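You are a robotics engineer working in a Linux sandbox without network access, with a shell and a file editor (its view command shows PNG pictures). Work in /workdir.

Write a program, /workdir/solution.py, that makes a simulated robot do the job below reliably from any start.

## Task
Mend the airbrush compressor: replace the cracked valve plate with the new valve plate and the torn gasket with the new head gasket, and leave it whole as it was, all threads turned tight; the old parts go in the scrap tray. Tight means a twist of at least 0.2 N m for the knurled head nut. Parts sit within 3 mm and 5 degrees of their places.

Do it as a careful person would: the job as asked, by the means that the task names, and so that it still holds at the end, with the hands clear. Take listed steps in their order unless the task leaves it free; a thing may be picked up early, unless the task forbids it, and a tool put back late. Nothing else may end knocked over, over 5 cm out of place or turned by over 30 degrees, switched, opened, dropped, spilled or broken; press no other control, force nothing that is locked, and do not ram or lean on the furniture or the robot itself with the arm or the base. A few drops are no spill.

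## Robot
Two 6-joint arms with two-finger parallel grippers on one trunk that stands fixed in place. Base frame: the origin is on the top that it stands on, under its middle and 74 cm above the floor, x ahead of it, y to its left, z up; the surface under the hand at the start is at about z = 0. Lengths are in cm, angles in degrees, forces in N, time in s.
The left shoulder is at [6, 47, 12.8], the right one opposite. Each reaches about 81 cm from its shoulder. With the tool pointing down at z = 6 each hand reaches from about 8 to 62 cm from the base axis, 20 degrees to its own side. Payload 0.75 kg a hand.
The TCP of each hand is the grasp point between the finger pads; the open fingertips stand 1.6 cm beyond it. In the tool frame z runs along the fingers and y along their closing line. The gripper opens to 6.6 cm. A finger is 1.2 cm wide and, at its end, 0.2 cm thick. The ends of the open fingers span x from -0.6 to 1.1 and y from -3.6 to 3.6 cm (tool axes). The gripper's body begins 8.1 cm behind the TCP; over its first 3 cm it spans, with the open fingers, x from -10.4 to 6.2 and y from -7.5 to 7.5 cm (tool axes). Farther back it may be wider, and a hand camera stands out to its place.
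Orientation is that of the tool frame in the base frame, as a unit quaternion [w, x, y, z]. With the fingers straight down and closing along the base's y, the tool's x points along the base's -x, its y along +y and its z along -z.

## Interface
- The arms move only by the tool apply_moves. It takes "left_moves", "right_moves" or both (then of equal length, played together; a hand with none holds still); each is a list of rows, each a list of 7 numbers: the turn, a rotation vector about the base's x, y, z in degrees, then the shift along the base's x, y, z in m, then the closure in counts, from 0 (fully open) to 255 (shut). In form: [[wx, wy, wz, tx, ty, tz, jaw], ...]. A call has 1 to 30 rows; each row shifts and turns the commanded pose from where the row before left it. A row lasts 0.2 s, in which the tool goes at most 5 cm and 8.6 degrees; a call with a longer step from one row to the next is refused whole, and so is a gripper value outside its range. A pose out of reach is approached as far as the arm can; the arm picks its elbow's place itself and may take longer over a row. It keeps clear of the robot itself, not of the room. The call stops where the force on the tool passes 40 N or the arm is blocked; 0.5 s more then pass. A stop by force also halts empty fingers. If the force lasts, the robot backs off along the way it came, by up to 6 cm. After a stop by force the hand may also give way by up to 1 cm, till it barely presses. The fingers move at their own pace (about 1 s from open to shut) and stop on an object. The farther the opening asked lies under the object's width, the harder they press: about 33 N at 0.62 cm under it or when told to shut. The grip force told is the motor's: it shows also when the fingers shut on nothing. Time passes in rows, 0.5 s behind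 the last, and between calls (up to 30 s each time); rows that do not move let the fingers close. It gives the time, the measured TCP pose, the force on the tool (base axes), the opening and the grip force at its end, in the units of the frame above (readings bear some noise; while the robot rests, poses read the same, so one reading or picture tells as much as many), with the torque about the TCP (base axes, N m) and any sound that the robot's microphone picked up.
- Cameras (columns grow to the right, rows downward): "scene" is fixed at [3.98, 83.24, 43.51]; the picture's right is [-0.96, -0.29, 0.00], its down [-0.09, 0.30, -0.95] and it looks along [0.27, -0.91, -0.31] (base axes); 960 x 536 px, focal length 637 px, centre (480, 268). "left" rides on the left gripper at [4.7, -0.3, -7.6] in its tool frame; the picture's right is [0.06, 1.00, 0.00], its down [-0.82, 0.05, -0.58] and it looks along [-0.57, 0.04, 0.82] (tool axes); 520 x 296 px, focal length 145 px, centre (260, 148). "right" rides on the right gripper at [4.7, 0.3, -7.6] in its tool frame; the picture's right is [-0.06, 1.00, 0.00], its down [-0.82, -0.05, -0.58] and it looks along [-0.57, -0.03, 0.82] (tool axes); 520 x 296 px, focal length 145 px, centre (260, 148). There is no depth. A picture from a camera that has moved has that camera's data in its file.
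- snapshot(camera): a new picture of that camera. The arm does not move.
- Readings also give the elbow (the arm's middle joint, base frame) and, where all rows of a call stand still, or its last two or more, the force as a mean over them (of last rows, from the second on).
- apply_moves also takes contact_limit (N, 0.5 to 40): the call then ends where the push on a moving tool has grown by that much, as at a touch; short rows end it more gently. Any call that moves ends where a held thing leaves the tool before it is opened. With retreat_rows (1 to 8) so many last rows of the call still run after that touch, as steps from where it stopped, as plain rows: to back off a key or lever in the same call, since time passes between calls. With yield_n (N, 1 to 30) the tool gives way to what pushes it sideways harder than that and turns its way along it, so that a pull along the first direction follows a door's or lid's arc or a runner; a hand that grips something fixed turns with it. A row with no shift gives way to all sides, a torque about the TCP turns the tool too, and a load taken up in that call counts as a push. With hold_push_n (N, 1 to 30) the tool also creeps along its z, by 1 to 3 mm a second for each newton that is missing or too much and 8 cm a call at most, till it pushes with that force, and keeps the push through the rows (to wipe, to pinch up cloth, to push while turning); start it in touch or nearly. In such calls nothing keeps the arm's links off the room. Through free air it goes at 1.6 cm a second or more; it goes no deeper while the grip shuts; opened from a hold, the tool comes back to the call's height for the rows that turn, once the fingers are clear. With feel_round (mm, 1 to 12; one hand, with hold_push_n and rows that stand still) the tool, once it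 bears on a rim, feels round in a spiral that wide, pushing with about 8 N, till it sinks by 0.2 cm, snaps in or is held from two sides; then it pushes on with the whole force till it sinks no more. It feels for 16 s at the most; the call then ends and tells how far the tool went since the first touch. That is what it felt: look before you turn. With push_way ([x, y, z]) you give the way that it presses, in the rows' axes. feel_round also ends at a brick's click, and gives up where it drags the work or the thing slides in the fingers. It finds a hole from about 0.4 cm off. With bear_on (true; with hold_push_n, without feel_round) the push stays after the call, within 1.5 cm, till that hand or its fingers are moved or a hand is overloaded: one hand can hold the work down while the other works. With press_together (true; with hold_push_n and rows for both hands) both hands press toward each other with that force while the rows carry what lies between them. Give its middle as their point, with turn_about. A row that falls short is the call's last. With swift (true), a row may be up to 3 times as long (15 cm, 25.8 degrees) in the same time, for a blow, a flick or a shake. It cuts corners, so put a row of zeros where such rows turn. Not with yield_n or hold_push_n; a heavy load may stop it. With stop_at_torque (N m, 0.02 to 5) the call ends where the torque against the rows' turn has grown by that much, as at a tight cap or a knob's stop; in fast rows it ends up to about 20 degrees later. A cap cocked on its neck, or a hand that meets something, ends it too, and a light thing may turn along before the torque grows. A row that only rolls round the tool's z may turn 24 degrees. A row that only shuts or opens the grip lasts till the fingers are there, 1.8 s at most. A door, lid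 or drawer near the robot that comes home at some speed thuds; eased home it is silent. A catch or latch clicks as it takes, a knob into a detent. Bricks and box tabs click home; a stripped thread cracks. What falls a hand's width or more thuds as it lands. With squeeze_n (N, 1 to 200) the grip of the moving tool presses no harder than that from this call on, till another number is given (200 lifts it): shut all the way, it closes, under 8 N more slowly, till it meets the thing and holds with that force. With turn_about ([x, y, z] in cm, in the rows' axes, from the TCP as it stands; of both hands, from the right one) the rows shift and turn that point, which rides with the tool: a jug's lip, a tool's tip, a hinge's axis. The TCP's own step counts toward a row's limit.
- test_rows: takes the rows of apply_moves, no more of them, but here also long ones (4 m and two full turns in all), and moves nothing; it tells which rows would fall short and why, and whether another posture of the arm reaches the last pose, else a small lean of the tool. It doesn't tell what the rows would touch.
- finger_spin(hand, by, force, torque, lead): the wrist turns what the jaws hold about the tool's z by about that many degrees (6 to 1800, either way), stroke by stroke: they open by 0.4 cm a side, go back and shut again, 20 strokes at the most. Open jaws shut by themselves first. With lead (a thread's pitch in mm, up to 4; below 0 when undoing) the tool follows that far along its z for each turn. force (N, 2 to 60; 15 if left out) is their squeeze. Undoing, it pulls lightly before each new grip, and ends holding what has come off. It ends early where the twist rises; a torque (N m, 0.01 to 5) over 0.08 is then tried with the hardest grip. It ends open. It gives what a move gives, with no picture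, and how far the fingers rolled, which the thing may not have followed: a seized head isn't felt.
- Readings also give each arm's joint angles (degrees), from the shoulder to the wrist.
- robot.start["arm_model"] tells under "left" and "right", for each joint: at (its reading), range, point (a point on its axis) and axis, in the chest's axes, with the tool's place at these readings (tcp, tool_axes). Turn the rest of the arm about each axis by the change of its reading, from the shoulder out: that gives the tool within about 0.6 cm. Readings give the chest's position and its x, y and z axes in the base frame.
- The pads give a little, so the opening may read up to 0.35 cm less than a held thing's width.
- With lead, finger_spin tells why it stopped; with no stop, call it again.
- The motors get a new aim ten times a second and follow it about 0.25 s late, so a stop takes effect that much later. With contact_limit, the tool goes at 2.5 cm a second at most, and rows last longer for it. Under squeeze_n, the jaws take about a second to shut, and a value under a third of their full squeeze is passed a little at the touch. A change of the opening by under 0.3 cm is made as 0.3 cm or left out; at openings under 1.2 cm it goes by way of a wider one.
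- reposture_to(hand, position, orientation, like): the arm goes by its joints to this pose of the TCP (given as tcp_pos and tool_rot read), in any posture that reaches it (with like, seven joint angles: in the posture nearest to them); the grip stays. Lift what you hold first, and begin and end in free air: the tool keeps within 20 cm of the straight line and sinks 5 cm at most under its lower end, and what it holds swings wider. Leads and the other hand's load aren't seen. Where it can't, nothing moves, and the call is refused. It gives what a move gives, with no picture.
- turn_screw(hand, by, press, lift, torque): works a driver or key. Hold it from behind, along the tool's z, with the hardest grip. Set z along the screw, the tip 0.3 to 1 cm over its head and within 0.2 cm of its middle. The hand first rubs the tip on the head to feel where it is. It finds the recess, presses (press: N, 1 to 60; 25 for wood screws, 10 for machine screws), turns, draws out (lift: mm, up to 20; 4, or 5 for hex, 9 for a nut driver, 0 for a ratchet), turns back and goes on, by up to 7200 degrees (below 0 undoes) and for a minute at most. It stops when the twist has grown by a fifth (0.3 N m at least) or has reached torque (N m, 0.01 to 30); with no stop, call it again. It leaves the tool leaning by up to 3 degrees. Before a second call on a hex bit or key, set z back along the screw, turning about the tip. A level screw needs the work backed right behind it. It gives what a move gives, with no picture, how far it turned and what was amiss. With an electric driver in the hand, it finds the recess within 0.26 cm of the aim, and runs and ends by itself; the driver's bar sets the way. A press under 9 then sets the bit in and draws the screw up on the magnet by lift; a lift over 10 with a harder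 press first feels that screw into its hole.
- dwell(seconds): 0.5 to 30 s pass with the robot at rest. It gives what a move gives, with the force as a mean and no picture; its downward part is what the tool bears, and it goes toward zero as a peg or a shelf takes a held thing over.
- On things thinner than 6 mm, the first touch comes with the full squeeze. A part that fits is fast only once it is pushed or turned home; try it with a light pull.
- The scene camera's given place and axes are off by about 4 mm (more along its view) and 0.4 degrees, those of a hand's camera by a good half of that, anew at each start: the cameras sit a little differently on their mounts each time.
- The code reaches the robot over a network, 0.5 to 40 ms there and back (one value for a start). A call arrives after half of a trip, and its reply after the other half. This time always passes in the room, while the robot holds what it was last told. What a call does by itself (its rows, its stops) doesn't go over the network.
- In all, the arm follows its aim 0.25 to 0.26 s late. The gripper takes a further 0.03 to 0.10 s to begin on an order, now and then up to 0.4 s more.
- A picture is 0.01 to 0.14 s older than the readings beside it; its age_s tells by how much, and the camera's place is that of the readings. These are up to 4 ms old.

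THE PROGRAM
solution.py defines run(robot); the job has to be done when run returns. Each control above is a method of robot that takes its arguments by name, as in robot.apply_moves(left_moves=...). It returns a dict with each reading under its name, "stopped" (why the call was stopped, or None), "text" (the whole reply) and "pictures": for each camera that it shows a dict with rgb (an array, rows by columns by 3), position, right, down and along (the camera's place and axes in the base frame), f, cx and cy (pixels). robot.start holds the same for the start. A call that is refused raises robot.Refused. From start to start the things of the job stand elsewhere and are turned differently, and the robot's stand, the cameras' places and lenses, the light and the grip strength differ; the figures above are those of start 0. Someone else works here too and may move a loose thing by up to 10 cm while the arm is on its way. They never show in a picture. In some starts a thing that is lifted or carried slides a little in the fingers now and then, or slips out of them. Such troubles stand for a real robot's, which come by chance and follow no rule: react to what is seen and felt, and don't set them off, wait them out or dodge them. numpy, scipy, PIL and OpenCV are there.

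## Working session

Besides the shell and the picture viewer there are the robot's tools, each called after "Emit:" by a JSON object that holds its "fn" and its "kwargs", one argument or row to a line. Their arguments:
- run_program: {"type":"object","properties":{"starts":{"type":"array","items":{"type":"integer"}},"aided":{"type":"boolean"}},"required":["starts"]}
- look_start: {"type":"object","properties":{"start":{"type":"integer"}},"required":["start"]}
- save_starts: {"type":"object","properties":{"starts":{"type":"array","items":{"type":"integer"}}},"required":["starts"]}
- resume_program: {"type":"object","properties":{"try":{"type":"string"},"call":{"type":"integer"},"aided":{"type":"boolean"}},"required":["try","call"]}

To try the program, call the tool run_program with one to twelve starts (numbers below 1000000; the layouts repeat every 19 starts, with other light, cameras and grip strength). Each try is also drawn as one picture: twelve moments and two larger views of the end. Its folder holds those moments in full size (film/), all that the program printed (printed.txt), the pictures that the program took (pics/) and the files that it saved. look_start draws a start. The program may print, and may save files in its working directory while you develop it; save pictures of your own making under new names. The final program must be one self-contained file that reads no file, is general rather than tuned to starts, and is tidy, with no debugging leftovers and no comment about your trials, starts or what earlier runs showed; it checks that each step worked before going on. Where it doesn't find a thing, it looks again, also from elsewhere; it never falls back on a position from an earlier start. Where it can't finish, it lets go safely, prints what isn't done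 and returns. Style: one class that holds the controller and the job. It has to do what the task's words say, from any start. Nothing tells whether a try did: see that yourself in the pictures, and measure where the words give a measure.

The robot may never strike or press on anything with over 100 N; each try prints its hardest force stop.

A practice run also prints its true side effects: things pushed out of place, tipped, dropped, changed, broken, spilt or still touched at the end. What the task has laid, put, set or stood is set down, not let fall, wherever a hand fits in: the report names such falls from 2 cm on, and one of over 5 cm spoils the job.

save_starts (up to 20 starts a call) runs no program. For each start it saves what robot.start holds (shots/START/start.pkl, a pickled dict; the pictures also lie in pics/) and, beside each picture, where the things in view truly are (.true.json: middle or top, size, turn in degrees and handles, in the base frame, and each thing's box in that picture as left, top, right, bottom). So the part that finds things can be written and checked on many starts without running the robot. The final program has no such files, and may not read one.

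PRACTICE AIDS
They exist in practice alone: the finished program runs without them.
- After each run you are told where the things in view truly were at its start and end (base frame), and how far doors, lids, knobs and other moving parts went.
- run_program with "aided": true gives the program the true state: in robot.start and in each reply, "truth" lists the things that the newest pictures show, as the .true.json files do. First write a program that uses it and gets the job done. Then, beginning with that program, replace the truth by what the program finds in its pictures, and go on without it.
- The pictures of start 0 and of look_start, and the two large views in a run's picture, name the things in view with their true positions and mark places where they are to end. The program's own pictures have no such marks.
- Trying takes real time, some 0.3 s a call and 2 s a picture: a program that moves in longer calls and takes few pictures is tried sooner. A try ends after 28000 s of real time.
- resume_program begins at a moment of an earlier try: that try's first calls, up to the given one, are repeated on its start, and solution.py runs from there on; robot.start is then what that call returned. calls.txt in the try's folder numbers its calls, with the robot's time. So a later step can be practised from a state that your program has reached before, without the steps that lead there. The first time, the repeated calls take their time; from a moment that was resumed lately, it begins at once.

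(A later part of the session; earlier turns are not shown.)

```bash
cd /workdir; ls runs/002_start0 runs/002_start0/*/ | head -40; cut -c1-260 runs/002_start0/printed.txt | head -90; head -5 runs/002_start0/calls.txt
```

```text
runs/002_start0:
calls.txt
film
film.png
pics
printed.txt
solution.py

runs/002_start0/film/:
00_0s.png
01_5s.png
02_5s.png
03_10s.png
04_15s.png
05_21s.png
06_21s.png
07_26s.png
08_31s.png
09_37s.png
10_37s.png
11_41s.png

runs/002_start0/pics/:
000_left.json
000_left.png
000_right.json
000_right.png
000_scene.json
000_scene.png
057_left.json
057_left.png
/workdir/runs/002_start0 ['.link', 'solution.py', 'printed.txt', 'pics']
[{'name': 'airbrush compressor', 'centre': [27.9, 3.1, 9.5], 'size': [28.4, 15.0, 19.0], 'yaw': -106.0, 'tilt': 0, 'foot_top_z': [0.0, 19.0]}, {'name': 'valve plate', 'centre': [28.7, 27.9, 2.0], 'size': [8.8, 5.0, 0.8], 'yaw': -94.0, 'tilt': 0, 'foot_top_z': 
time: 0.8
left_tcp_pos: [27.11, 10.3, 34.41]
left_tool_rot: [-0.005, 0.002, 1.0, 0.011]
left_wrist_force: [-0.4, 0.8, -1.2]
left_mean force: [-1.65, 3.04, -2.64]
left_ft_torque: [0.07, -0.01, -0.02]
left_grip_width: 6.6
left_finger_force: 0.1
left_joint angles: [60.1, 24.8, 0.0, 31.0, -0.1, 125.6, 59.8]
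left_elbow: [15.01, 31.41, 37.49]
right_tcp_pos: [26.46, -11.61, 34.45]
right_tool_rot: [-0.004, -0.003, 1.0, -0.007]
right_wrist_force: [4.4, 6.2, 5.8]
right_mean force: [2.42, 4.34, 4.26]
right_ft_torque: [-0.09, 0.05, -0.03]
right_grip_width: 6.6
right_finger_force: 0.0
right_joint angles: [59.9, 18.7, 0.0, 41.1, 0.1, 121.2, 59.6]
right_elbow: [13.6, -33.8, 39.31]
left joints allow a turn about the tool's z of: [230.0, -110.0]
chest position: [0.01, -0.01, 12.82]
chest axes: [[1.0, 0.0, 0.0], [0.0, 1.0, 0.0], [0.0, 0.0, 1.0]] dict_keys(['stopped', 'text', 'time', 'left_tcp_pos', 'left_tool_rot', 'left_wrist_force', 'left_mean force', 'left_ft_torque', 'left_grip_width', 'left_finger_force', 'left_joint angles', 'left_e
1.5 None [27.08, 10.23, 34.41] [-0.006, 0.003, 1.0, 0.009] [0.8, -1.9, 1.5] [0.1, 0.01, 0.0] 6.6 []
2.2 None [27.08, 10.23, 34.41] [-0.006, 0.003, 1.0, 0.009] [1.7, -2.5, 1.8] [0.1, 0.04, -0.01] 6.6 []
3.0 None [27.09, 10.23, 34.41] [-0.006, 0.003, 1.0, 0.009] [1.2, -2.1, 2.8] [0.1, 0.01, -0.01] 6.6 []
[0.001, 0, 0] 3.7 None [27.09, 10.23, 34.41] [-0.006, 0.003, 1.0, 0.009] [-2.9, 5.0, -4.6] [-0.04, -0.05, 0.0] 6.6 []
[0.001, 0, 0] 4.4 None [27.08, 10.25, 34.42] [-0.006, 0.003, 1.0, 0.01] [-5.3, 8.0, -7.6] [-0.05, -0.09, 0.02] 6.6 []
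[0.001, 0, 0] 5.2 None [27.11, 10.26, 34.44] [-0.006, 0.002, 1.0, 0.009] [-6.2, 9.5, -8.1] [0.03, -0.03, 0.08] 6.6 []
[0.001, 0, 0] 5.9 None [27.31, 10.23, 34.46] [-0.005, 0.0, 1.0, 0.009] [-6.1, 8.6, -9.3] [-0.04, -0.09, 0.1] 6.6 []
[0.001, 0, 0] 6.6 None [27.32, 10.23, 34.47] [-0.005, 0.0, 1.0, 0.009] [-6.4, 9.3, -8.6] [-0.03, -0.07, 0.13] 6.6 []
[0.001, 0, 0] 7.4 None [27.45, 10.34, 34.46] [-0.005, 0.0, 1.0, 0.008] [-5.3, 8.2, -7.6] [-0.04, -0.05, 0.11] 6.6 []
[-0.001, 0, 0] 8.1 None [27.45, 10.34, 34.46] [-0.005, 0.0, 1.0, 0.008] [-1.2, 0.6, -0.7] [0.09, 0.01, 0.05] 6.6 []
[-0.001, 0, 0] 8.8 None [27.46, 10.32, 34.45] [-0.005, 0.0, 1.0, 0.008] [1.2, -1.3, 2.3] [0.09, 0.03, 0.04] 6.6 []
[-0.001, 0, 0] 9.6 None [27.47, 10.32, 34.45] [-0.005, 0.0, 1.0, 0.008] [1.3, -2.5, 3.1] [0.06, 0.0, 0.03] 6.6 []
[-0.001, 0, 0] 10.3 None [27.43, 10.37, 34.46] [-0.006, 0.0, 1.0, 0.009] [-3.9, 6.9, -7.3] [-0.03, -0.06, -0.01] 6.6 []
[-0.001, 0, 0] 11.1 None [27.42, 10.36, 34.45] [-0.006, 0.001, 1.0, 0.009] [1.2, -1.1, 1.2] [0.13, 0.0, -0.06] 6.6 []
[-0.001, 0, 0] 11.8 None [27.36, 10.18, 34.22] [-0.006, 0.001, 1.0, 0.01] [4.1, -4.3, 3.9] [-0.01, -0.06, -0.1] 6.6 []
[-0.001, 0, 0] 12.5 None [27.28, 10.17, 34.16] [-0.007, 0.001, 1.0, 0.01] [5.8, -9.2, 7.7] [0.04, 0.0, -0.06] 6.6 []
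[-0.001, 0, 0] 13.2 None [27.23, 10.13, 34.15] [-0.007, 0.001, 1.0, 0.01] [3.8, -5.6, 3.9] [-0.04, -0.04, -0.09] 6.6 []
[0, 0.001, 0] 14.0 None [27.19, 10.12, 33.96] [-0.008, 0.001, 1.0, 0.012] [6.1, -9.4, 6.3] [0.01, -0.01, -0.05] 6.6 []
[0, 0.001, 0] 14.7 None [27.13, 10.22, 34.02] [-0.008, 0.001, 1.0, 0.012] [5.9, -10.7, 8.1] [0.05, 0.02, -0.06] 6.6 []
[0, 0.001, 0] 15.5 None [27.11, 10.3, 33.95] [-0.008, 0.001, 1.0, 0.012] [5.9, -10.3, 8.8] [0.07, 0.02, -0.01] 6.6 []
[0, 0.001, 0] 16.2 None [27.08, 10.34, 33.92] [-0.008, 0.001, 1.0, 0.012] [4.0, -9.2, 5.0] [-0.01, -0.03, 0.01] 6.6 []
[0, 0.001, 0] 16.9 None [26.98, 10.49, 34.0] [-0.008, 0.001, 1.0, 0.012] [5.7, -10.9, 8.7] [0.07, 0.0, 0.07] 6.6 []
[0, 0.001, 0] 17.7 None [26.98, 10.5, 34.0] [-0.008, 0.001, 1.0, 0.012] [6.0, -10.9, 7.2] [0.1, 0.05, 0.01] 6.6 []
[0, -0.001, 0] 18.4 None [26.98, 10.5, 34.0] [-0.008, 0.001, 1.0, 0.012] [5.9, -10.7, 6.4] [0.08, 0.01, 0.06] 6.6 []
[0, -0.001, 0] 19.1 None [26.97, 10.52, 34.01] [-0.008, 0.001, 1.0, 0.012] [-0.1, 0.5, -0.8] [-0.06, -0.1, 0.0] 6.6 []
[0, -0.001, 0] 19.9 None [26.92, 10.56, 34.26] [-0.007, 0.001, 1.0, 0.011] [-3.2, 6.7, -6.8] [-0.06, -0.03, 0.0] 6.6 []
[0, -0.001, 0] 20.6 None [26.93, 10.62, 34.49] [-0.006, 0.001, 1.0, 0.009] [-5.0, 8.7, -8.4] [-0.06, -0.08, 0.0] 6.6 []
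[0, -0.001, 0] 21.3 None [26.95, 10.57, 34.5] [-0.006, 0.001, 1.0, 0.009] [-6.0, 10.0, -8.7] [-0.07, -0.06, 0.0] 6.6 []
[0, -0.001, 0] 22.1 None [26.96, 10.5, 34.48] [-0.006, 0.001, 1.0, 0.009] [-4.5, 9.3, -8.4] [-0.07, -0.07, -0.03] 6.6 []
[0, -0.001, 0] 22.8 None [26.98, 10.46, 34.46] [-0.006, 0.001, 1.0, 0.009] [-4.9, 9.5, -8.6] [-0.06, -0.07, -0.09] 6.6 []
[0, -0.001, 0] 23.5 None [27.06, 10.36, 34.47] [-0.006, 0.001, 1.0, 0.009] [-4.5, 9.5, -8.8] [-0.06, -0.04, -0.04] 6.6 []
[0, 0, -0.001] 24.3 None [27.07, 10.25, 34.38] [-0.005, 0.001, 1.0, 0.007] [3.1, -6.2, 5.3] [0.08, 0.02, -0.05] 6.6 []
[0, 0, -0.001] 25.1 None [27.11, 10.18, 34.23] [-0.005, 0.001, 1.0, 0.008] [2.5, -1.4, 2.4] [0.01, -0.01, -0.03] 6.6 []
[0, 0, -0.001] 25.9 None [27.11, 10.14, 34.13] [-0.006, 0.001, 1.0, 0.008] [3.9, -5.7, 6.3] [0.11, 0.02, -0.04] 6.6 []
[0, 0, -0.001] 26.6 None [27.17, 10.06, 33.79] [-0.007, 0.001, 1.0, 0.009] [5.1, -8.3, 7.2] [0.12, 0.03, -0.07] 6.6 []
[0, 0, -0.001] 27.3 None [27.19, 10.02, 33.65] [-0.007, 0.001, 1.0, 0.011] [7.0, -9.6, 7.6] [0.05, 0.05, -0.07] 6.6 []
[0, 0, -0.001] 28.1 None [27.22, 9.95, 33.47] [-0.008, 0.001, 1.0, 0.011] [5.6, -8.7, 8.5] [0.09, 0.03, -0.05] 6.6 []
[0, 0, 0.001] 28.8 None [27.12, 10.0, 33.5] [-0.009, 0.001, 1.0, 0.014] [-1.1, 1.7, -4.7] [-0.06, -0.07, -0.08] 6.6 []
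[0, 0, 0.001] 29.6 None [27.07, 10.07, 33.81] [-0.008, 0.002, 1.0, 0.012] [-2.0, 5.7, -5.2] [-0.05, -0.08, -0.1] 6.6 []
[0, 0, 0.001] 30.4 None [27.01, 10.19, 34.25] [-0.006, 0.002, 1.0, 0.01] [-4.8, 9.9, -7.2] [-0.04, -0.04, -0.05] 6.6 []
[0, 0, 0.001] 31.1 None [27.0, 10.2, 34.26] [-0.006, 0.002, 1.0, 0.01] [-4.3, 8.6, -7.3] [-0.1, -0.06, -0.05] 6.6 []
[0, 0, 0.001] 31.8 None [26.95, 10.26, 34.47] [-0.006, 0.002, 1.0, 0.009] [-5.5, 9.5, -8.1] [-0.09, -0.02, -0.08] 6.6 []
[0, 0, 0.001] 32.6 None [26.92, 10.3, 34.58] [-0.005, 0.002, 1.0, 0.008] [-5.1, 9.8, -8.0] [-0.06, -0.04, -0.07] 6.6 []
[0, 0, 0.001] 33.3 None [26.96, 10.24, 34.59] [-0.005, 0.002, 1.0, 0.008] [-5.5, 10.4, -9.5] [-0.03, -0.1, -0.05] 6.6 []
[0, 0, 0.001] 34.0 None [26.96, 10.23, 34.58] [-0.005, 0.002, 1.0, 0.008] [0.9, -0.8, 2.1] [0.08, 0.0, -0.06] 6.6 []
36.0 None [26.84, 3.44, 27.67] [-0.006, 0.002, 1.0, 0.009] [-2.9, 7.6, -3.9] [0.08, 0.02, -0.08] 6.6 []
37.5 None [26.85, 3.41, 27.59] [-0.006, 0.002, 1.0, 0.01] [-4.6, 9.9, -4.9] [0.0, 0.03, -0.09] 6.6 []
41.0 None [26.84, 3.38, 27.6] [-0.006, 0.003, 1.0, 0.009] [-3.5, 8.1, -4.7] [0.0, 0.03, -0.07] 6.6 []
taken dict_keys(['stopped', 'text', 'taken', 'truth', 'pictures']) 0.293071985244751
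{'stopped': None, 'text': 'left hand would fall short: row 1 (row 1: joint 5 at its end (1 is at the shoulder); short by 41.6 cm and 0.0 degrees; no clear posture reaches the last pose from here)', 'left hand would fall short': 'row 1 (row 1: joint 5 at its en
1 0.8 s apply_moves
2 1.5 s apply_moves
3 2.2 s apply_moves
4 3.0 s apply_moves
5 3.7 s apply_moves
```

```bash
mkdir -p /workdir/dev; cd /workdir; cat > dev/base.py <<'E'
import numpy as np, pickle, time, os, cv2
from scipy.spatial.transform import Rotation as Rot
np.set_printoptions(precision=2,suppress=True,linewidth=200)
def R_of(q): return Rot.from_quat([q[1],q[2],q[3],q[0]]).as_matrix()
def rv(v): return Rot.from_rotvec(v,degrees=True).as_matrix()
def vr(R): return Rot.from_matrix(R).as_rotvec(degrees=True)
def down(yaw): return rv([0,0,yaw])@np.diag([-1.,1,-1])
class B:
    def __init__(s,robot):
        s.robot=robot; s.r=robot.start; s.log=[]
        s.cmd={h:[np.array(s.r[h+'_tcp_pos'],float),R_of(s.r[h+'_tool_rot'])] for h in('left','right')}
        s.jaw={'left':0,'right':0}; s.truth=s.r.get('truth'); s.n=0
    def note(s,r,kind,**k):
        if 'time' in r: s.r=r
        if 'truth' in r: s.truth=r['truth']
        s.log.append(dict(kind=kind,r={a:b for a,b in r.items()},last={a:b for a,b in s.r.items() if a not in('pictures','truth','text')},cmd={h:[x.copy() for x in v] for h,v in s.cmd.items()},**k))
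        return r
    def pos(s,h): return np.array(s.r[h+'_tcp_pos'])
    def rot(s,h): return R_of(s.r[h+'_tool_rot'])
    def show(s,h,tag=''):
        r=s.r
        print(tag,r['time'],r['stopped'],s.pos(h),'err',s.pos(h)-s.cmd[h][0],vr(s.rot(h)@s.cmd[h][1].T),'F',r[h+'_wrist_force'],r[h+'_ft_torque'],r[h+'_grip_width'],r[h+'_finger_force'],flush=True)
    def move(s,h,p=None,R=None,jaw=None,step=2.5,turn=6,n=None,hold=0,**kw):
        p0,R0=s.cmd[h]
        p=p0 if p is None else np.array(p,float); R=R0 if R is None else R
        if jaw is not None: s.jaw[h]=jaw
        w=vr(R@R0.T); d=p-p0
        n=n or int(max(1,np.ceil(np.linalg.norm(d)/step),np.ceil(np.linalg.norm(w)/turn)))
        rows=[[*map(float,w/n),*map(float,d/n/100),s.jaw[h]]]*n+[[0,0,0,0,0,0,s.jaw[h]]]*hold
        s.cmd[h]=[p.copy(),R.copy()]
        for i in range(0,len(rows),30):
            r=s.note(s.robot.apply_moves(**{h+'_moves':rows[i:i+30]},**kw),'move',hand=h)
            if r['stopped']:
                print('STOP',r['stopped']); s.sync(h); break
        return r
    def sync(s,h): s.cmd[h]=[s.pos(h),s.rot(h)]
    def snap(s,c,tag=''):
        r=s.note(s.robot.snapshot(camera=c),'snap',cam=c,tag=tag)
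        return r['pictures'][c]
    def thing(s,name): return [t for t in s.truth if t['name']==name]
    def save(s): pickle.dump(s.log,open('log.pkl','wb'))
E
cat > dev/e2.py <<'E'
def run(robot):
    b=B(robot)
    try: go(b)
    finally: b.save()
def go(b):
    h='left'
    b.move('right',[30,-40,33])
    cov=b.thing('head cover')[0]; c=np.array(cov['centre']); yaw=cov['yaw']
    pl=b.thing('valve plate')[0]; ga=b.thing('head gasket')[0]
    for t in (pl,ga):
        for z in (10,4.5):
            b.move(h,[*t['centre'][:2],25 if z==10 and t is pl else z],down(t['yaw']))
            b.move(h,[*t['centre'][:2],z],down(t['yaw'])); b.show(h,t['name']); b.snap(h,t['name'])
        b.move(h,[*t['centre'][:2],10])
    b.move(h,[*t['centre'][:2],26])
    for dy in (0,45,90,135):
        for z in (26,22):
            b.move(h,[c[0],c[1],z],down(yaw+dy)); b.show(h,'cov'); b.snap(h,'cov')
    b.move(h,[c[0],c[1],22],down(yaw))
    for d in ([2,0,0],[0,0,0],[-2,0,0],[0,0,0],[0,2,0],[0,0,0],[0,-2,0],[0,0,0],[0,0,2],[0,0,0]):
        b.move(h,np.array([c[0],c[1],22])+d); b.show(h,'cov'); b.snap(h,'cov')
    for j in (64,128,192,255):
        b.move(h,jaw=j,hold=3); b.show(h,'jaw'); b.snap(h,'jaw')
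    b.snap('scene')
E
cat dev/base.py dev/e2.py > solution.py
```

```text
(no output)
```

Emit:
{"fn": "run_program", "kwargs": {
  "starts": [0],
  "aided": true
}}

```text
start 0: the program ran to its end; ended at 51 s after 62 calls; force stops 0; side effects: none; picture: runs/003_start0/film.png
truly, at the start (base frame, cm): airbrush compressor middle [27.9, 3.1, 9.5], turned -106.0 degrees; valve plate middle [28.7, 27.9, 2.0], turned -94.0 degrees; head gasket middle [38.3, 27.3, 1.9], turned -94.0 degrees; cylinder head middle [29.3, 2.7, 14.2], turned -106.0 degrees; head cover middle [29.3, 2.7, 15.9], turned -106.0 degrees; spacer sleeve middle [30.2, 5.6, 16.9], turned -106.0 degrees; spacer sleeve middle [28.5, -0.3, 16.9], turned -106.0 degrees; knurled head nut middle [30.2, 5.6, 18.1], turned -106.0 degrees; knurled head nut middle [28.5, -0.3, 18.1], turned -106.0 degrees; cracked valve plate middle [29.3, 2.7, 12.2], turned -106.0 degrees; torn gasket middle [29.3, 2.7, 12.8], turned -106.0 degrees; scrap tray inside top [35.2, -29.5, 0.4], turned -111.0 degrees; spares board middle [33.5, 27.6, 0.8], turned -94.0 degrees; scrap tray middle [35.2, -29.5, 1.3], turned -111.0 degrees; compressor leaflet middle [62.6, 0.0, 13.3], turned -90.0 degrees
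truly, at the end (base frame, cm): airbrush compressor middle [27.9, 3.1, 9.5], turned -106.0 degrees; valve plate middle [28.7, 27.9, 2.0], turned -94.0 degrees; head gasket middle [38.3, 27.3, 1.9], turned -94.0 degrees; cylinder head middle [29.3, 2.7, 14.2], turned -106.0 degrees; head cover middle [29.3, 2.7, 15.9], turned -106.0 degrees; spacer sleeve middle [30.2, 5.6, 16.9], turned -106.0 degrees; spacer sleeve middle [28.5, -0.3, 16.9], turned -106.0 degrees; knurled head nut middle [30.2, 5.6, 18.1], turned -106.0 degrees; knurled head nut middle [28.5, -0.3, 18.1], turned -106.0 degrees; cracked valve plate middle [29.3, 2.7, 12.2], turned -106.0 degrees; torn gasket middle [29.3, 2.7, 12.8], turned -106.0 degrees; scrap tray inside top [35.2, -29.5, 0.4], turned -111.0 degrees; spares board middle [33.5, 27.6, 0.8], turned -94.0 degrees; polishing cloth middle [33.8, -52.4, 1.7], its own corners [[34.6, -53.3, 0.1], [39.1, -43.9, 0.1], [36.4, -45.2, 3.4], [26.4, -65.6, 0.1]], 26% lying open; scrap tray middle [35.2, -29.5, 1.3], turned -111.0 degrees; compressor leaflet middle [62.6, 0.0, 13.3], turned -90.0 degrees
 0.04, -0.02] 6.6 0.1
cov 24.4 None [29.31  2.99 25.78] err [ 0.01  0.29 -0.22] [-0.07  1.24 -0.18] F [-4.9, 9.8, -5.0] [-0.09, 0.01, -0.11] 6.6 0.0
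cov 25.4 None [29.37  2.79 21.11] err [ 0.07  0.09 -0.89] [0.95 1.84 0.17] F [7.0, -12.9, 4.6] [0.07, 0.0, -0.06] 6.6 0.0
cov 27.6 None [29.35  2.97 25.86] err [ 0.05  0.27 -0.14] [-0.03  0.58  0.02] F [-4.3, 9.5, -5.2] [-0.04, 0.02, -0.1] 6.6 0.1
cov 28.6 None [29.48  2.57 21.08] err [ 0.18 -0.13 -0.92] [0.58 0.84 0.13] F [6.6, -12.3, 3.6] [0.01, 0.09, -0.09] 6.6 0.1
cov 30.7 None [29.36  2.92 25.85] err [ 0.06  0.22 -0.15] [ 0.7  -0.41 -0.15] F [-5.2, 12.3, -5.8] [-0.1, 0.02, -0.13] 6.6 0.0
cov 31.7 None [29.47  2.74 21.09] err [ 0.17  0.04 -0.91] [ 1.42  0.01 -0.04] F [6.8, -12.4, 3.6] [0.01, 0.03, -0.1] 6.6 0.0
cov 37.7 None [31.07  3.03 21.93] err [-0.23  0.33 -0.07] [1.1  1.97 0.47] F [-4.6, 8.4, -3.8] [0.03, -0.05, 0.07] 6.6 0.1
cov 38.4 None [29.38  2.69 21.13] err [ 0.08 -0.01 -0.87] [ 1.62  2.23 -0.1 ] F [6.6, -12.5, 4.9] [0.04, -0.04, -0.06] 6.6 0.0
cov 39.2 None [27.36  2.61 21.24] err [ 0.06 -0.09 -0.76] [ 1.53  2.16 -0.1 ] F [6.0, -11.6, 4.5] [0.09, -0.05, -0.1] 6.6 0.2
cov 40.0 None [28.93  3.06 21.96] err [-0.37  0.36 -0.04] [1.1  1.97 0.47] F [-6.2, 10.6, -5.7] [-0.06, 0.0, 0.07] 6.6 0.1
cov 40.7 None [29.04  4.59 21.3 ] err [-0.26 -0.11 -0.7 ] [1.55 2.32 0.31] F [5.8, -10.8, 4.2] [0.06, 0.04, 0.07] 6.6 0.1
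cov 41.5 None [29.23  3.05 21.89] err [-0.07  0.35 -0.11] [1.1  1.97 0.06] F [-6.0, 10.9, -5.5] [-0.02, -0.07, -0.08] 6.6 0.1
cov 42.5 None [29.36  1.03 21.91] err [ 0.06  0.33 -0.09] [1.07 1.81 0.15] F [-5.7, 12.4, -6.2] [-0.04, -0.04, -0.04] 6.6 0.0
cov 43.2 None [29.25  2.54 21.14] err [-0.05 -0.16 -0.86] [1.62 2.23 0.31] F [6.1, -12.9, 4.3] [0.06, -0.01, 0.12] 6.6 0.1
cov 44.0 None [29.1   2.89 23.82] err [-0.2   0.19 -0.18] [1.   1.91 0.06] F [-6.1, 10.8, -5.0] [0.0, 0.0, 0.03] 6.6 0.1
cov 44.8 None [29.16  2.74 21.14] err [-0.14  0.04 -0.86] [1.71 2.3  0.31] F [6.7, -12.8, 4.8] [0.05, -0.01, 0.05] 6.6 0.0
jaw 46.3 None [29.17  2.78 21.16] err [-0.13  0.08 -0.84] [1.62 2.23 0.31] F [4.6, -8.7, 2.6] [-0.06, 0.01, 0.01] 4.9 0.1
jaw 47.9 None [29.2   2.81 21.15] err [-0.1   0.11 -0.85] [1.62 2.23 0.31] F [3.7, -8.6, 2.2] [-0.03, 0.0, 0.06] 3.3 0.1
jaw 49.5 None [29.22  2.83 21.17] err [-0.08  0.13 -0.83] [1.69 2.13 0.31] F [3.2, -8.2, 2.3] [-0.02, 0.03, 0.05] 1.6 0.2
jaw 51.0 None [29.2   2.85 21.07] err [-0.1   0.15 -0.93] [1.69 2.13 0.31] F [6.2, -11.9, 3.9] [0.06, 0.07, 0.02] 0.0 25.4
```

```bash
cd /workdir; head -8 runs/003_start0/printed.txt; cat > dev/ut.py <<'E'
import pickle,numpy as np,cv2
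from PIL import Image
from scipy.spatial.transform import Rotation as Rot
np.set_printoptions(precision=2,suppress=True,linewidth=200)
def R_of(q): return Rot.from_quat([q[1],q[2],q[3],q[0]]).as_matrix()
def rv(v): return Rot.from_rotvec(v,degrees=True).as_matrix()
def vr(R): return Rot.from_matrix(R).as_rotvec(degrees=True)
def load(run): return pickle.load(open(f'/workdir/runs/{run}/log.pkl','rb'))
def snaps(run): return [e for e in load(run) if e['kind']=='snap']
def pic(e): return e['r']['pictures'][e['cam']]
def sheet(ims,cols,name='/workdir/m.png',scale=1,crop=None):
    out=[]
    for im in ims:
        if crop: im=im[crop[1]:crop[3],crop[0]:crop[2]]
        if scale!=1: im=cv2.resize(im,None,fx=scale,fy=scale,interpolation=cv2.INTER_CUBIC if scale>1 else cv2.INTER_AREA)
        out.append(im)
    h=max(i.shape[0] for i in out); w=max(i.shape[1] for i in out)
    W=np.zeros((h*((len(out)+cols-1)//cols),w*cols,3),np.uint8)
    for i,im in enumerate(out): W[i//cols*h:i//cols*h+im.shape[0],i%cols*w:i%cols*w+im.shape[1]]=im
    Image.fromarray(W).save(name)
E
cd dev; python3 -c "
from ut import *
S=snaps('003_start0'); print(len(S), pic(S[0])['rgb'].dtype)
sheet([pic(S[i])['rgb'] for i in (0,1,2,3,5,7,9,25)],2,scale=2.5,crop=(90,0,430,180))
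"
```

```text
valve plate 8.4 None [28.52 28.15 10.68] err [-0.18  0.25  0.68] [0.06 1.62 0.35] F [1.0, -1.2, 2.1] [0.06, 0.04, 0.04] 6.6 0.0
valve plate 10.3 None [28.48 28.22  5.19] err [-0.22  0.32  0.69] [-0.03  1.54  0.44] F [1.3, -1.0, 3.0] [0.08, 0.06, 0.03] 6.6 0.1
head gasket 13.6 None [37.43 27.55 10.13] err [-0.87  0.25  0.13] [0.25 2.42 0.35] F [-5.7, 3.7, -1.2] [-0.05, -0.03, 0.09] 6.6 0.1
head gasket 15.5 None [37.93 27.47  5.09] err [-0.37  0.17  0.59] [-0.02  1.7   0.11] F [0.2, -1.3, 2.4] [0.04, 0.05, 0.1] 6.6 0.0
cov 21.3 None [29.31  3.13 26.13] err [0.01 0.43 0.13] [0.75 1.86 0.06] F [-5.1, 10.1, -5.0] [-0.04, -0.09, -0.05] 6.6 0.1
cov 22.3 None [29.39  2.91 21.25] err [ 0.09  0.21 -0.75] [1.58 2.48 0.47] F [7.5, -12.5, 3.8] [0.02, 0.04, -0.02] 6.6 0.1
cov 24.4 None [29.31  2.99 25.78] err [ 0.01  0.29 -0.22] [-0.07  1.24 -0.18] F [-4.9, 9.8, -5.0] [-0.09, 0.01, -0.11] 6.6 0.0
cov 25.4 None [29.37  2.79 21.11] err [ 0.07  0.09 -0.89] [0.95 1.84 0.17] F [7.0, -12.9, 4.6] [0.07, 0.0, -0.06] 6.6 0.0
27 uint8
```

View /workdir/m.png

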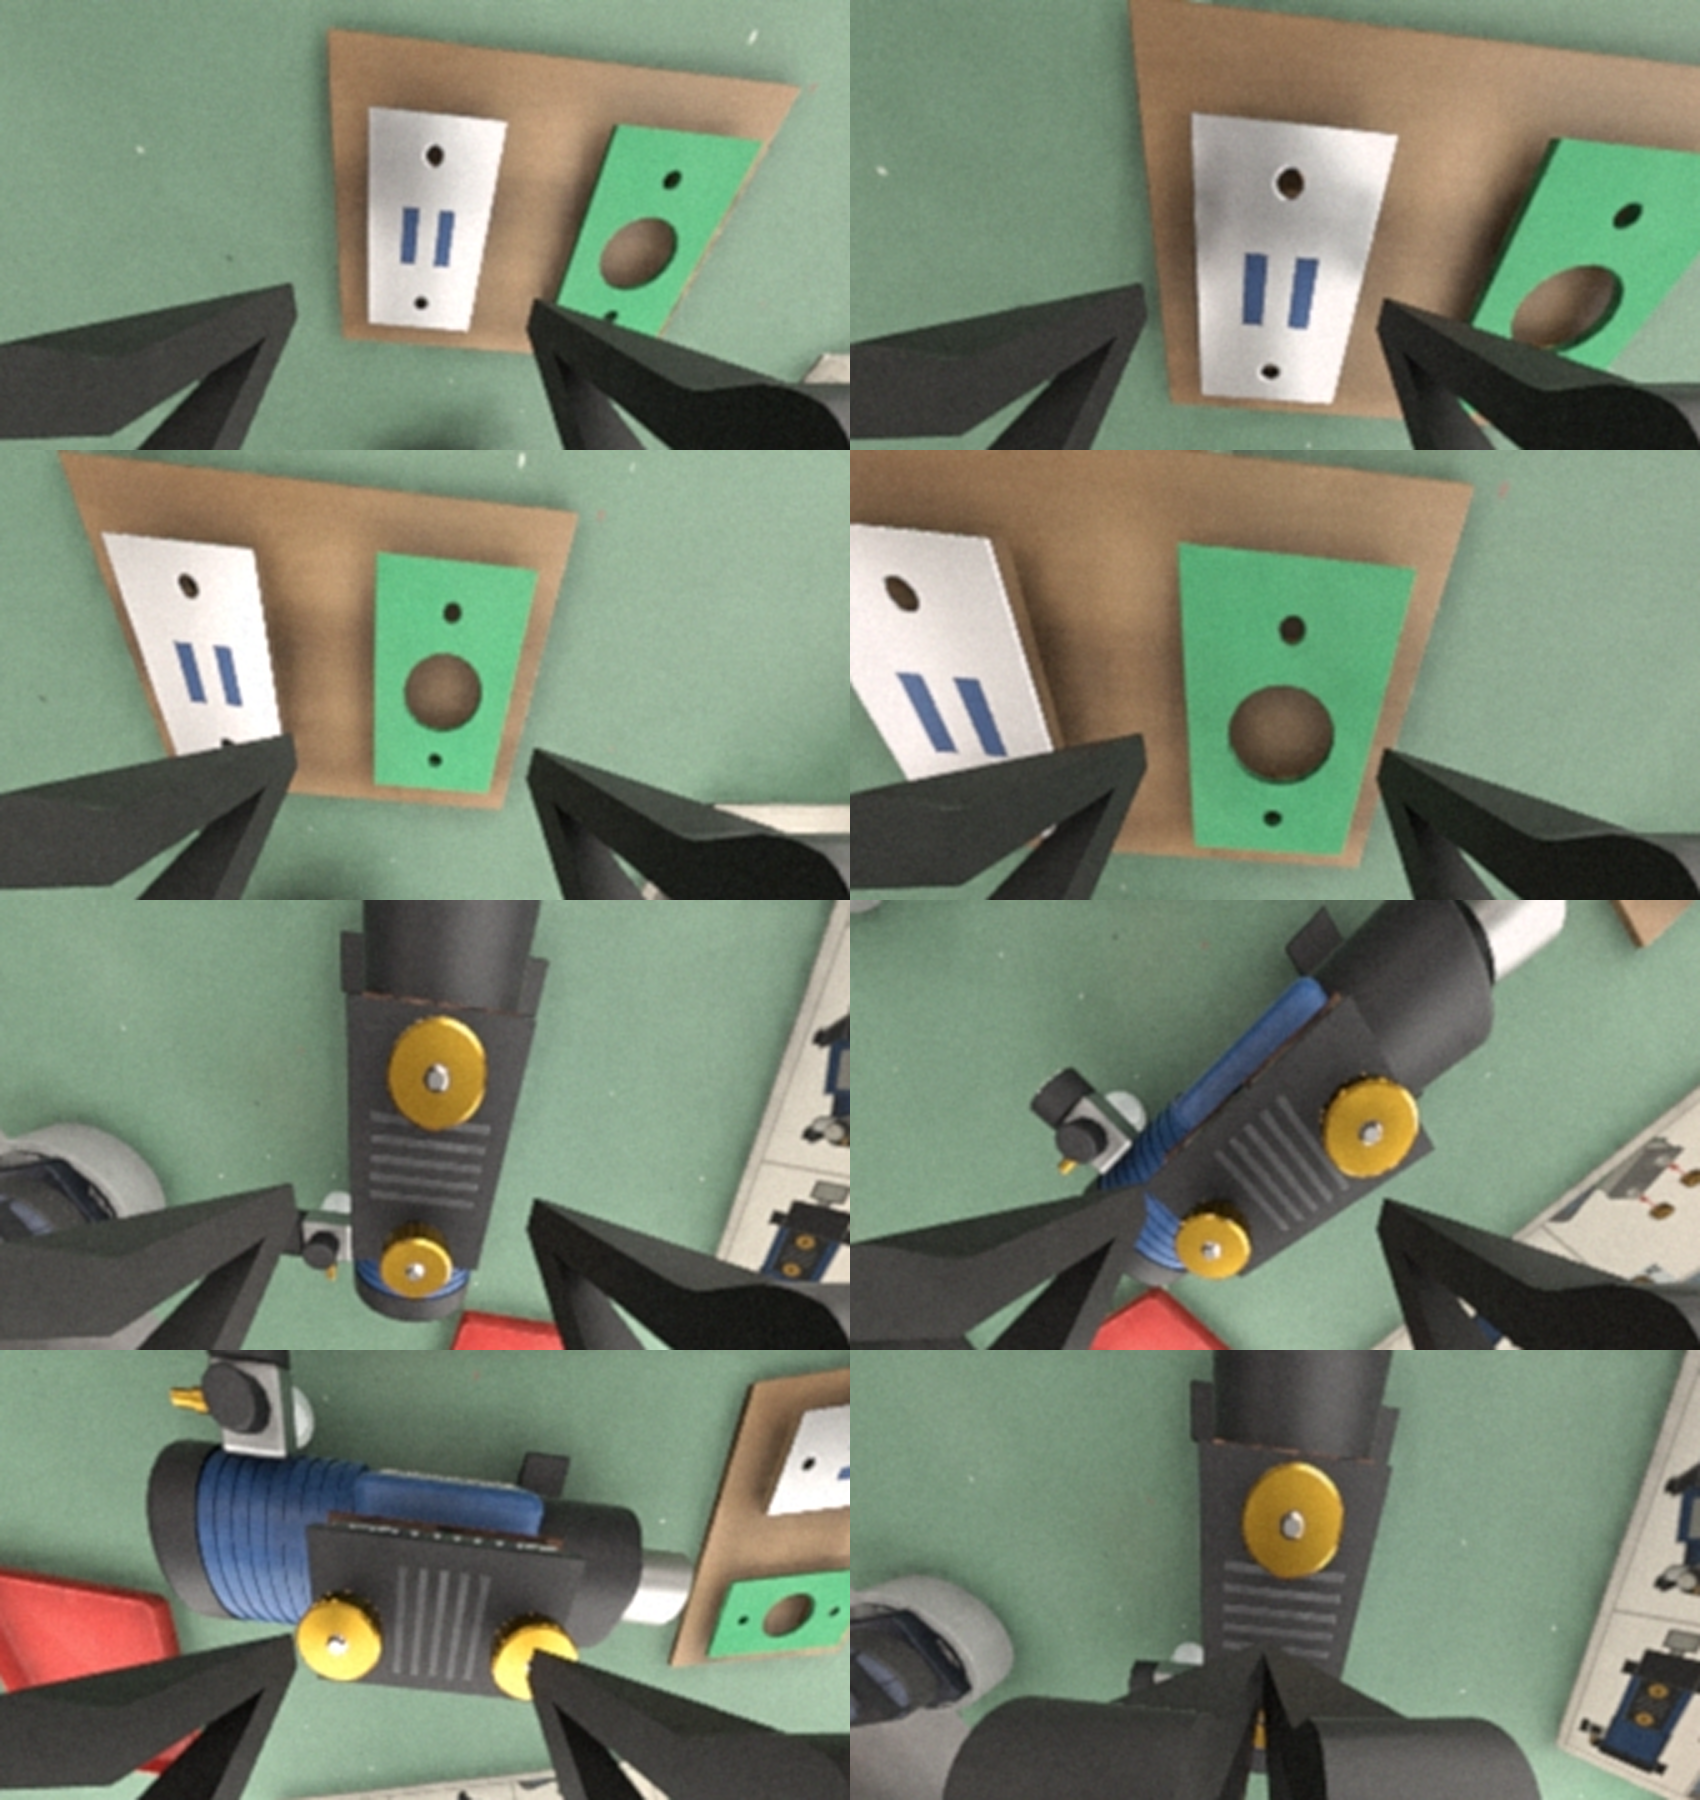

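```bash
cd /workdir/dev; cat > trk.py <<'E'
from ut import *
from scipy.ndimage import map_coordinates
def T_of(R,p):
    T=np.eye(4); T[:3,:3]=R; T[:3,3]=p; return T
def camT(p): 
    R=np.stack([p['right'],p['down'],p['along']],1); U,_,V=np.linalg.svd(R); return T_of(U@V,p['position'])
def toolT(r,h): return T_of(R_of(r[h+'_tool_rot']),r[h+'_tcp_pos'])
def ap(T,X): return np.asarray(X)@T[:3,:3].T+T[:3,3]
inv=np.linalg.inv
def proj(p,Xc): return Xc[...,:2]/Xc[...,2:]*p['f']+[p['cx']-.5,p['cy']-.5]
def seg(a,b,n,m=.08):
    a,b=np.array(a,float),np.array(b,float); t=np.linspace(m,1-m,n)[:,None]
    return np.hstack([a+t*(b-a),np.tile((b-a)/np.linalg.norm(b-a),(n,1))])
def circ(c,r,n):
    a=np.arange(n)*2*np.pi/n; z=0*a
    return np.hstack([np.array(c)+r*np.stack([np.cos(a),np.sin(a),z],1),np.stack([-np.sin(a),np.cos(a),z],1)])
def rect(l,w,z,n=12,c=(0,0)):
    C=[(c[0]+sx*l/2,c[1]+sy*w/2,z) for sx,sy in((1,1),(-1,1),(-1,-1),(1,-1))]
    return np.vstack([seg(C[i],C[(i+1)%4],n) for i in range(4)])
def xf(T,E): return np.hstack([ap(T,E[:,:3]),E[:,3:]@T[:3,:3].T])
def measure(p,img,Ec,rng):
    u=proj(p,Ec[:,:3]); t=proj(p,Ec[:,:3]+.01*Ec[:,3:])-u; t/=np.linalg.norm(t,axis=1)[:,None]; n=np.stack([t[:,1],-t[:,0]],1)
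    s=np.arange(-rng-1,rng+1.01,.25)
    P=u[:,None,None]+s[None,:,None,None]*n[:,None,None]+np.array([-.7,0,.7])[None,None,:,None]*t[:,None,None]
    V=cv2.remap(img,P[...,0].reshape(len(u),-1).astype('f4'),P[...,1].reshape(len(u),-1).astype('f4'),cv2.INTER_CUBIC,borderMode=cv2.BORDER_REPLICATE).reshape(len(u),len(s),3,3).mean(2)
    G=np.linalg.norm(V[:,8:]-V[:,:-8],axis=2); s=s[4:-4]
    k=(G*np.exp(-.5*(s/rng/1.2)**2)).argmax(1); k=np.clip(k,1,len(s)-2); i=np.arange(len(u))
    for _ in range(3):
        k=np.clip(k+(G[i,k+1]>G[i,k]).astype(int)-(G[i,k-1]>G[i,k]),1,len(s)-2)
    a,b,c=G[i,k-1],G[i,k],G[i,k+1]
    d=s[k]+.25*np.clip(.5*(a-c)/np.minimum(a-2*b+c,-1e-6),-1,1)
    ok=(b>15)&(u[:,0]>2)&(u[:,0]<img.shape[1]-3)&(u[:,1]>2)&(u[:,1]<img.shape[0]-3)&(b>=a)&(b>=c)
    return u+d[:,None]*n,n,ok
def fit(p,E,T,rngs=(8,5,3,2,1.5,1.5),keep=None):
    img=p['rgb'].astype('f4'); T=T.copy()
    for rng in rngs:
        m,n,ok=measure(p,img,xf(T,E),rng)
        if keep is not None: ok&=keep(m)
        for it in range(4):
            X=ap(T,E[:,:3]); r=((proj(p,X)-m)*n).sum(1)
            g=np.stack([n[:,0]/X[:,2],n[:,1]/X[:,2],-(n*X[:,:2]).sum(1)/X[:,2]**2],1)*p['f']
            c=X.mean(0); J=np.hstack([np.cross(X-c,g),g])
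            w=ok/(1+(r/(rng*.25))**2)
            H=J.T@(J*w[:,None])+np.diag([30,30,30,.3,.3,.3])*(rng>3)
            d=-np.linalg.solve(H,J.T@(w*r)); R=Rot.from_rotvec(d[:3]).as_matrix()
            T=T_of(R,c+d[3:]-R@c)@T
    return T,r,ok,m
def draw(p,E,T,scale=3,col=(255,0,255),im=None):
    if im is None: im=cv2.resize(p['rgb'],None,fx=scale,fy=scale,interpolation=cv2.INTER_CUBIC)
    for u in proj(p,ap(T,E[:,:3])): cv2.circle(im,tuple(((u+.5)*scale-.5).round().astype(int).tolist()),1,col,-1)
    return im
E
cat > a1.py <<'E'
from trk import *
S=snaps('003_start0')
ims=[]
for i,e in enumerate(S[:-1]):
    p=pic(e); C=camT(p); TT=toolT(e['last'],'left')
    if i in(0,10): print('cam in tool',(inv(TT)@C)[:3])
    tr={t['name']:t for t in S[0]['r']['truth']}
    def W(n,z=0): t=tr[n]; return T_of(rv([0,0,t['yaw']]),[*t['centre'][:2],z])
    if i<4:
        if i<2: M=W('valve plate'); E=np.vstack([rect(8.8,5,2.4),circ((3.1,0,2.4),.35,10),circ((-3.1,0,2.4),.35,10)])
        else: M=W('head gasket'); E=np.vstack([rect(9.4,5.8,2.1),circ((3.1,0,2.1),.35,10),circ((-3.1,0,2.1),.35,10)])
    else:
        M=W('head cover'); E=np.vstack([rect(9.2,5.6,16.3),circ((3.1,0,18.8),1.3,24),circ((-3.1,0,18.8),1.3,24)])
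    T0=inv(C)@M
    T,r,ok,m=fit(p,E,T0)
    Ct=M@inv(T); Tt=Ct@inv(C)@TT
    print(i,'tcp err',Tt[:3,3]-TT[:3,3],'rot',vr(Tt[:3,:3]@TT[:3,:3].T),'cam',Ct[:3,3]-C[:3,3],ok.sum(),np.median(abs(r[ok])).round(2),e['last']['left_joint angles'])
    ims.append(draw(p,E,T,im=draw(p,E,T0,col=(0,255,255))))
sheet([ims[i] for i in (1,3,5,9)],2,crop=(400,0,1200,560))
E
python3 a1.py
```

```text
cam in tool [[ 0.06 -0.82 -0.58  4.73]
 [ 1.    0.05  0.03 -0.3 ]
 [ 0.   -0.58  0.82 -7.5 ]]
0 tcp err [ 0.18 -0.34  0.23] rot [-1.86 -1.2   1.43] cam [-0.1  -0.1   0.08] 68 0.12 [39.3, -6.4, 0.0, 121.3, 1.1, 66.3, -54.8]
1 tcp err [ 0.05 -0.38  0.28] rot [-1.67 -1.93  1.42] cam [-0.32 -0.16  0.14] 68 0.11 [39.2, -0.8, 0.0, 127.1, 1.2, 55.0, -55.2]
2 tcp err [ 0.14 -0.23  0.27] rot [-1.33 -2.11  1.44] cam [-0.25 -0.05  0.17] 68 0.12 [31.2, 8.0, 0.0, 104.8, 1.0, 69.4, -62.9]
3 tcp err [ 0.11 -0.26  0.3 ] rot [-1.23 -2.67  1.46] cam [-0.36 -0.1   0.19] 68 0.11 [31.0, 12.7, 0.0, 108.9, 1.0, 59.9, -63.4]
4 tcp err [-1.97  0.67 -0.92] rot [ -6.92 -13.94   1.43] cam [-3.87  1.56 -1.44] 56 0.25 [61.5, 39.2, 0.0, 23.4, 1.5, 118.9, -43.8]
5 tcp err [-0.57 -1.01 -0.05] rot [ 9.66 -6.68 -1.03] cam [-1.43 -2.37  0.68] 61 0.3 [61.5, 33.6, 0.0, 43.5, 1.5, 105.5, -43.7]
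6 tcp err [-0.34 -0.21  0.8 ] rot [-1.98 -1.8   2.42] cam [-0.75 -0.06  0.58] 88 0.19 [61.6, 37.0, 0.0, 28.3, 1.2, 115.4, 0.9]
7 tcp err [-0.45 -0.34  0.26] rot [-0.75 -6.88  0.87] cam [-1.41 -0.29 -0.13] 62 0.46 [61.7, 32.8, 0.0, 45.1, 1.2, 103.8, 1.1]
8 tcp err [-1.53  0.23  0.56] rot [-4.62 -8.55  2.05] cam [-2.64  0.63 -0.29] 78 0.23 [61.9, 36.7, 0.0, 28.7, 0.6, 115.0, 46.1]
9 tcp err [-0.4  -0.58  0.29] rot [ 5.03 -4.16  6.63] cam [-0.98 -1.78 -0.02] 59 0.39 [61.9, 32.7, 0.0, 45.3, 0.6, 102.9, 46.2]
cam in tool [[ 0.06 -0.82 -0.57  4.7 ]
 [ 1.    0.05  0.04 -0.29]
 [ 0.   -0.57  0.82 -7.51]]
10 tcp err [-0.82 -0.18  0.71] rot [-2.32 -1.68  2.02] cam [-0.95 -0.02  0.7 ] 89 0.17 [62.4, 37.0, 0.0, 28.1, -0.7, 115.3, 90.9]
11 tcp err [-0.51 -0.27  0.06] rot [ 1.35 -3.58  2.64] cam [-0.84 -0.63 -0.27] 66 0.35 [62.3, 32.6, 0.0, 45.6, -0.6, 103.1, 91.1]
12 tcp err [-0.44 -1.    0.16] rot [ 8.79 -4.93 -1.49] cam [-1.03 -2.24  0.84] 56 0.42 [59.9, 36.0, 0.0, 38.0, 1.2, 107.9, -45.4]
13 tcp err [-0.38 -0.9  -0.03] rot [ 9.81 -5.21 -0.65] cam [-1.06 -2.28  0.7 ] 52 0.4 [61.7, 34.1, 0.0, 42.9, 1.3, 105.5, -44.1]
14 tcp err [-0.31 -0.41 -0.15] rot [ 5.5  -6.47  1.99] cam [-1.34 -1.13  0.33] 47 0.33 [63.8, 31.2, 0.0, 47.6, 1.3, 103.6, -42.1]
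15 tcp err [-0.48 -0.59 -0.33] rot [ 3.71 -6.86  0.59] cam [-1.45 -1.09  0.04] 56 0.38 [61.9, 32.1, 0.0, 44.6, 1.3, 105.1, -43.3]
16 tcp err [-0.81 -0.6   0.35] rot [  7.19 -11.55   3.46] cam [-2.65 -1.57  0.93] 52 0.48 [61.0, 28.4, 0.0, 52.2, 1.3, 101.8, -44.5]
17 tcp err [-0.62 -1.12 -0.21] rot [10.08 -7.23 -0.31] cam [-1.61 -2.53  0.56] 57 0.35 [61.6, 32.6, 0.0, 43.9, 1.3, 105.4, -44.0]
18 tcp err [-0.23 -0.01  0.38] rot [ 1.11 -4.19  1.27] cam [-0.88 -0.14  0.54] 55 0.25 [62.6, 40.2, 0.0, 30.4, 1.3, 111.3, -42.9]
19 tcp err [-0.47 -0.49  0.07] rot [ 6.23 -6.39 -0.2 ] cam [-1.33 -1.35  0.6 ] 46 0.3 [61.9, 34.3, 0.0, 42.5, 1.3, 105.7, -43.5]
20 tcp err [-0.78 -0.95 -0.41] rot [ 4.63 -8.    0.75] cam [-1.92 -1.57  0.02] 53 0.43 [61.9, 34.9, 0.0, 36.0, 1.3, 110.9, -43.6]
21 tcp err [-0.39 -0.94 -0.02] rot [10.44 -5.72 -0.26] cam [-1.17 -2.4   0.75] 53 0.36 [61.9, 33.7, 0.0, 43.7, 1.3, 105.3, -43.6]
22 tcp err [-0.51 -1.03 -0.12] rot [10.48 -6.56 -0.57] cam [-1.4  -2.5   0.65] 62 0.34 [61.9, 33.5, 0.0, 43.8, 1.2, 105.2, -43.6]
23 tcp err [-0.61 -0.99  0.  ] rot [ 9.88 -7.65 -0.74] cam [-1.63 -2.39  0.74] 65 0.36 [61.8, 33.5, 0.0, 43.9, 1.2, 105.2, -43.6]
24 tcp err [-0.07 -1.01 -0.  ] rot [10.67 -4.95  4.41] cam [-1.04 -2.45  0.75] 51 0.24 [61.8, 33.5, 0.0, 43.9, 1.1, 105.2, -43.6]
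25 tcp err [-0.41 -0.54 -0.28] rot [ 4.79 -4.97 -1.61] cam [-0.98 -1.22  0.14] 35 0.38 [61.8, 33.4, 0.0, 44.2, 1.1, 105.0, -43.6]
```

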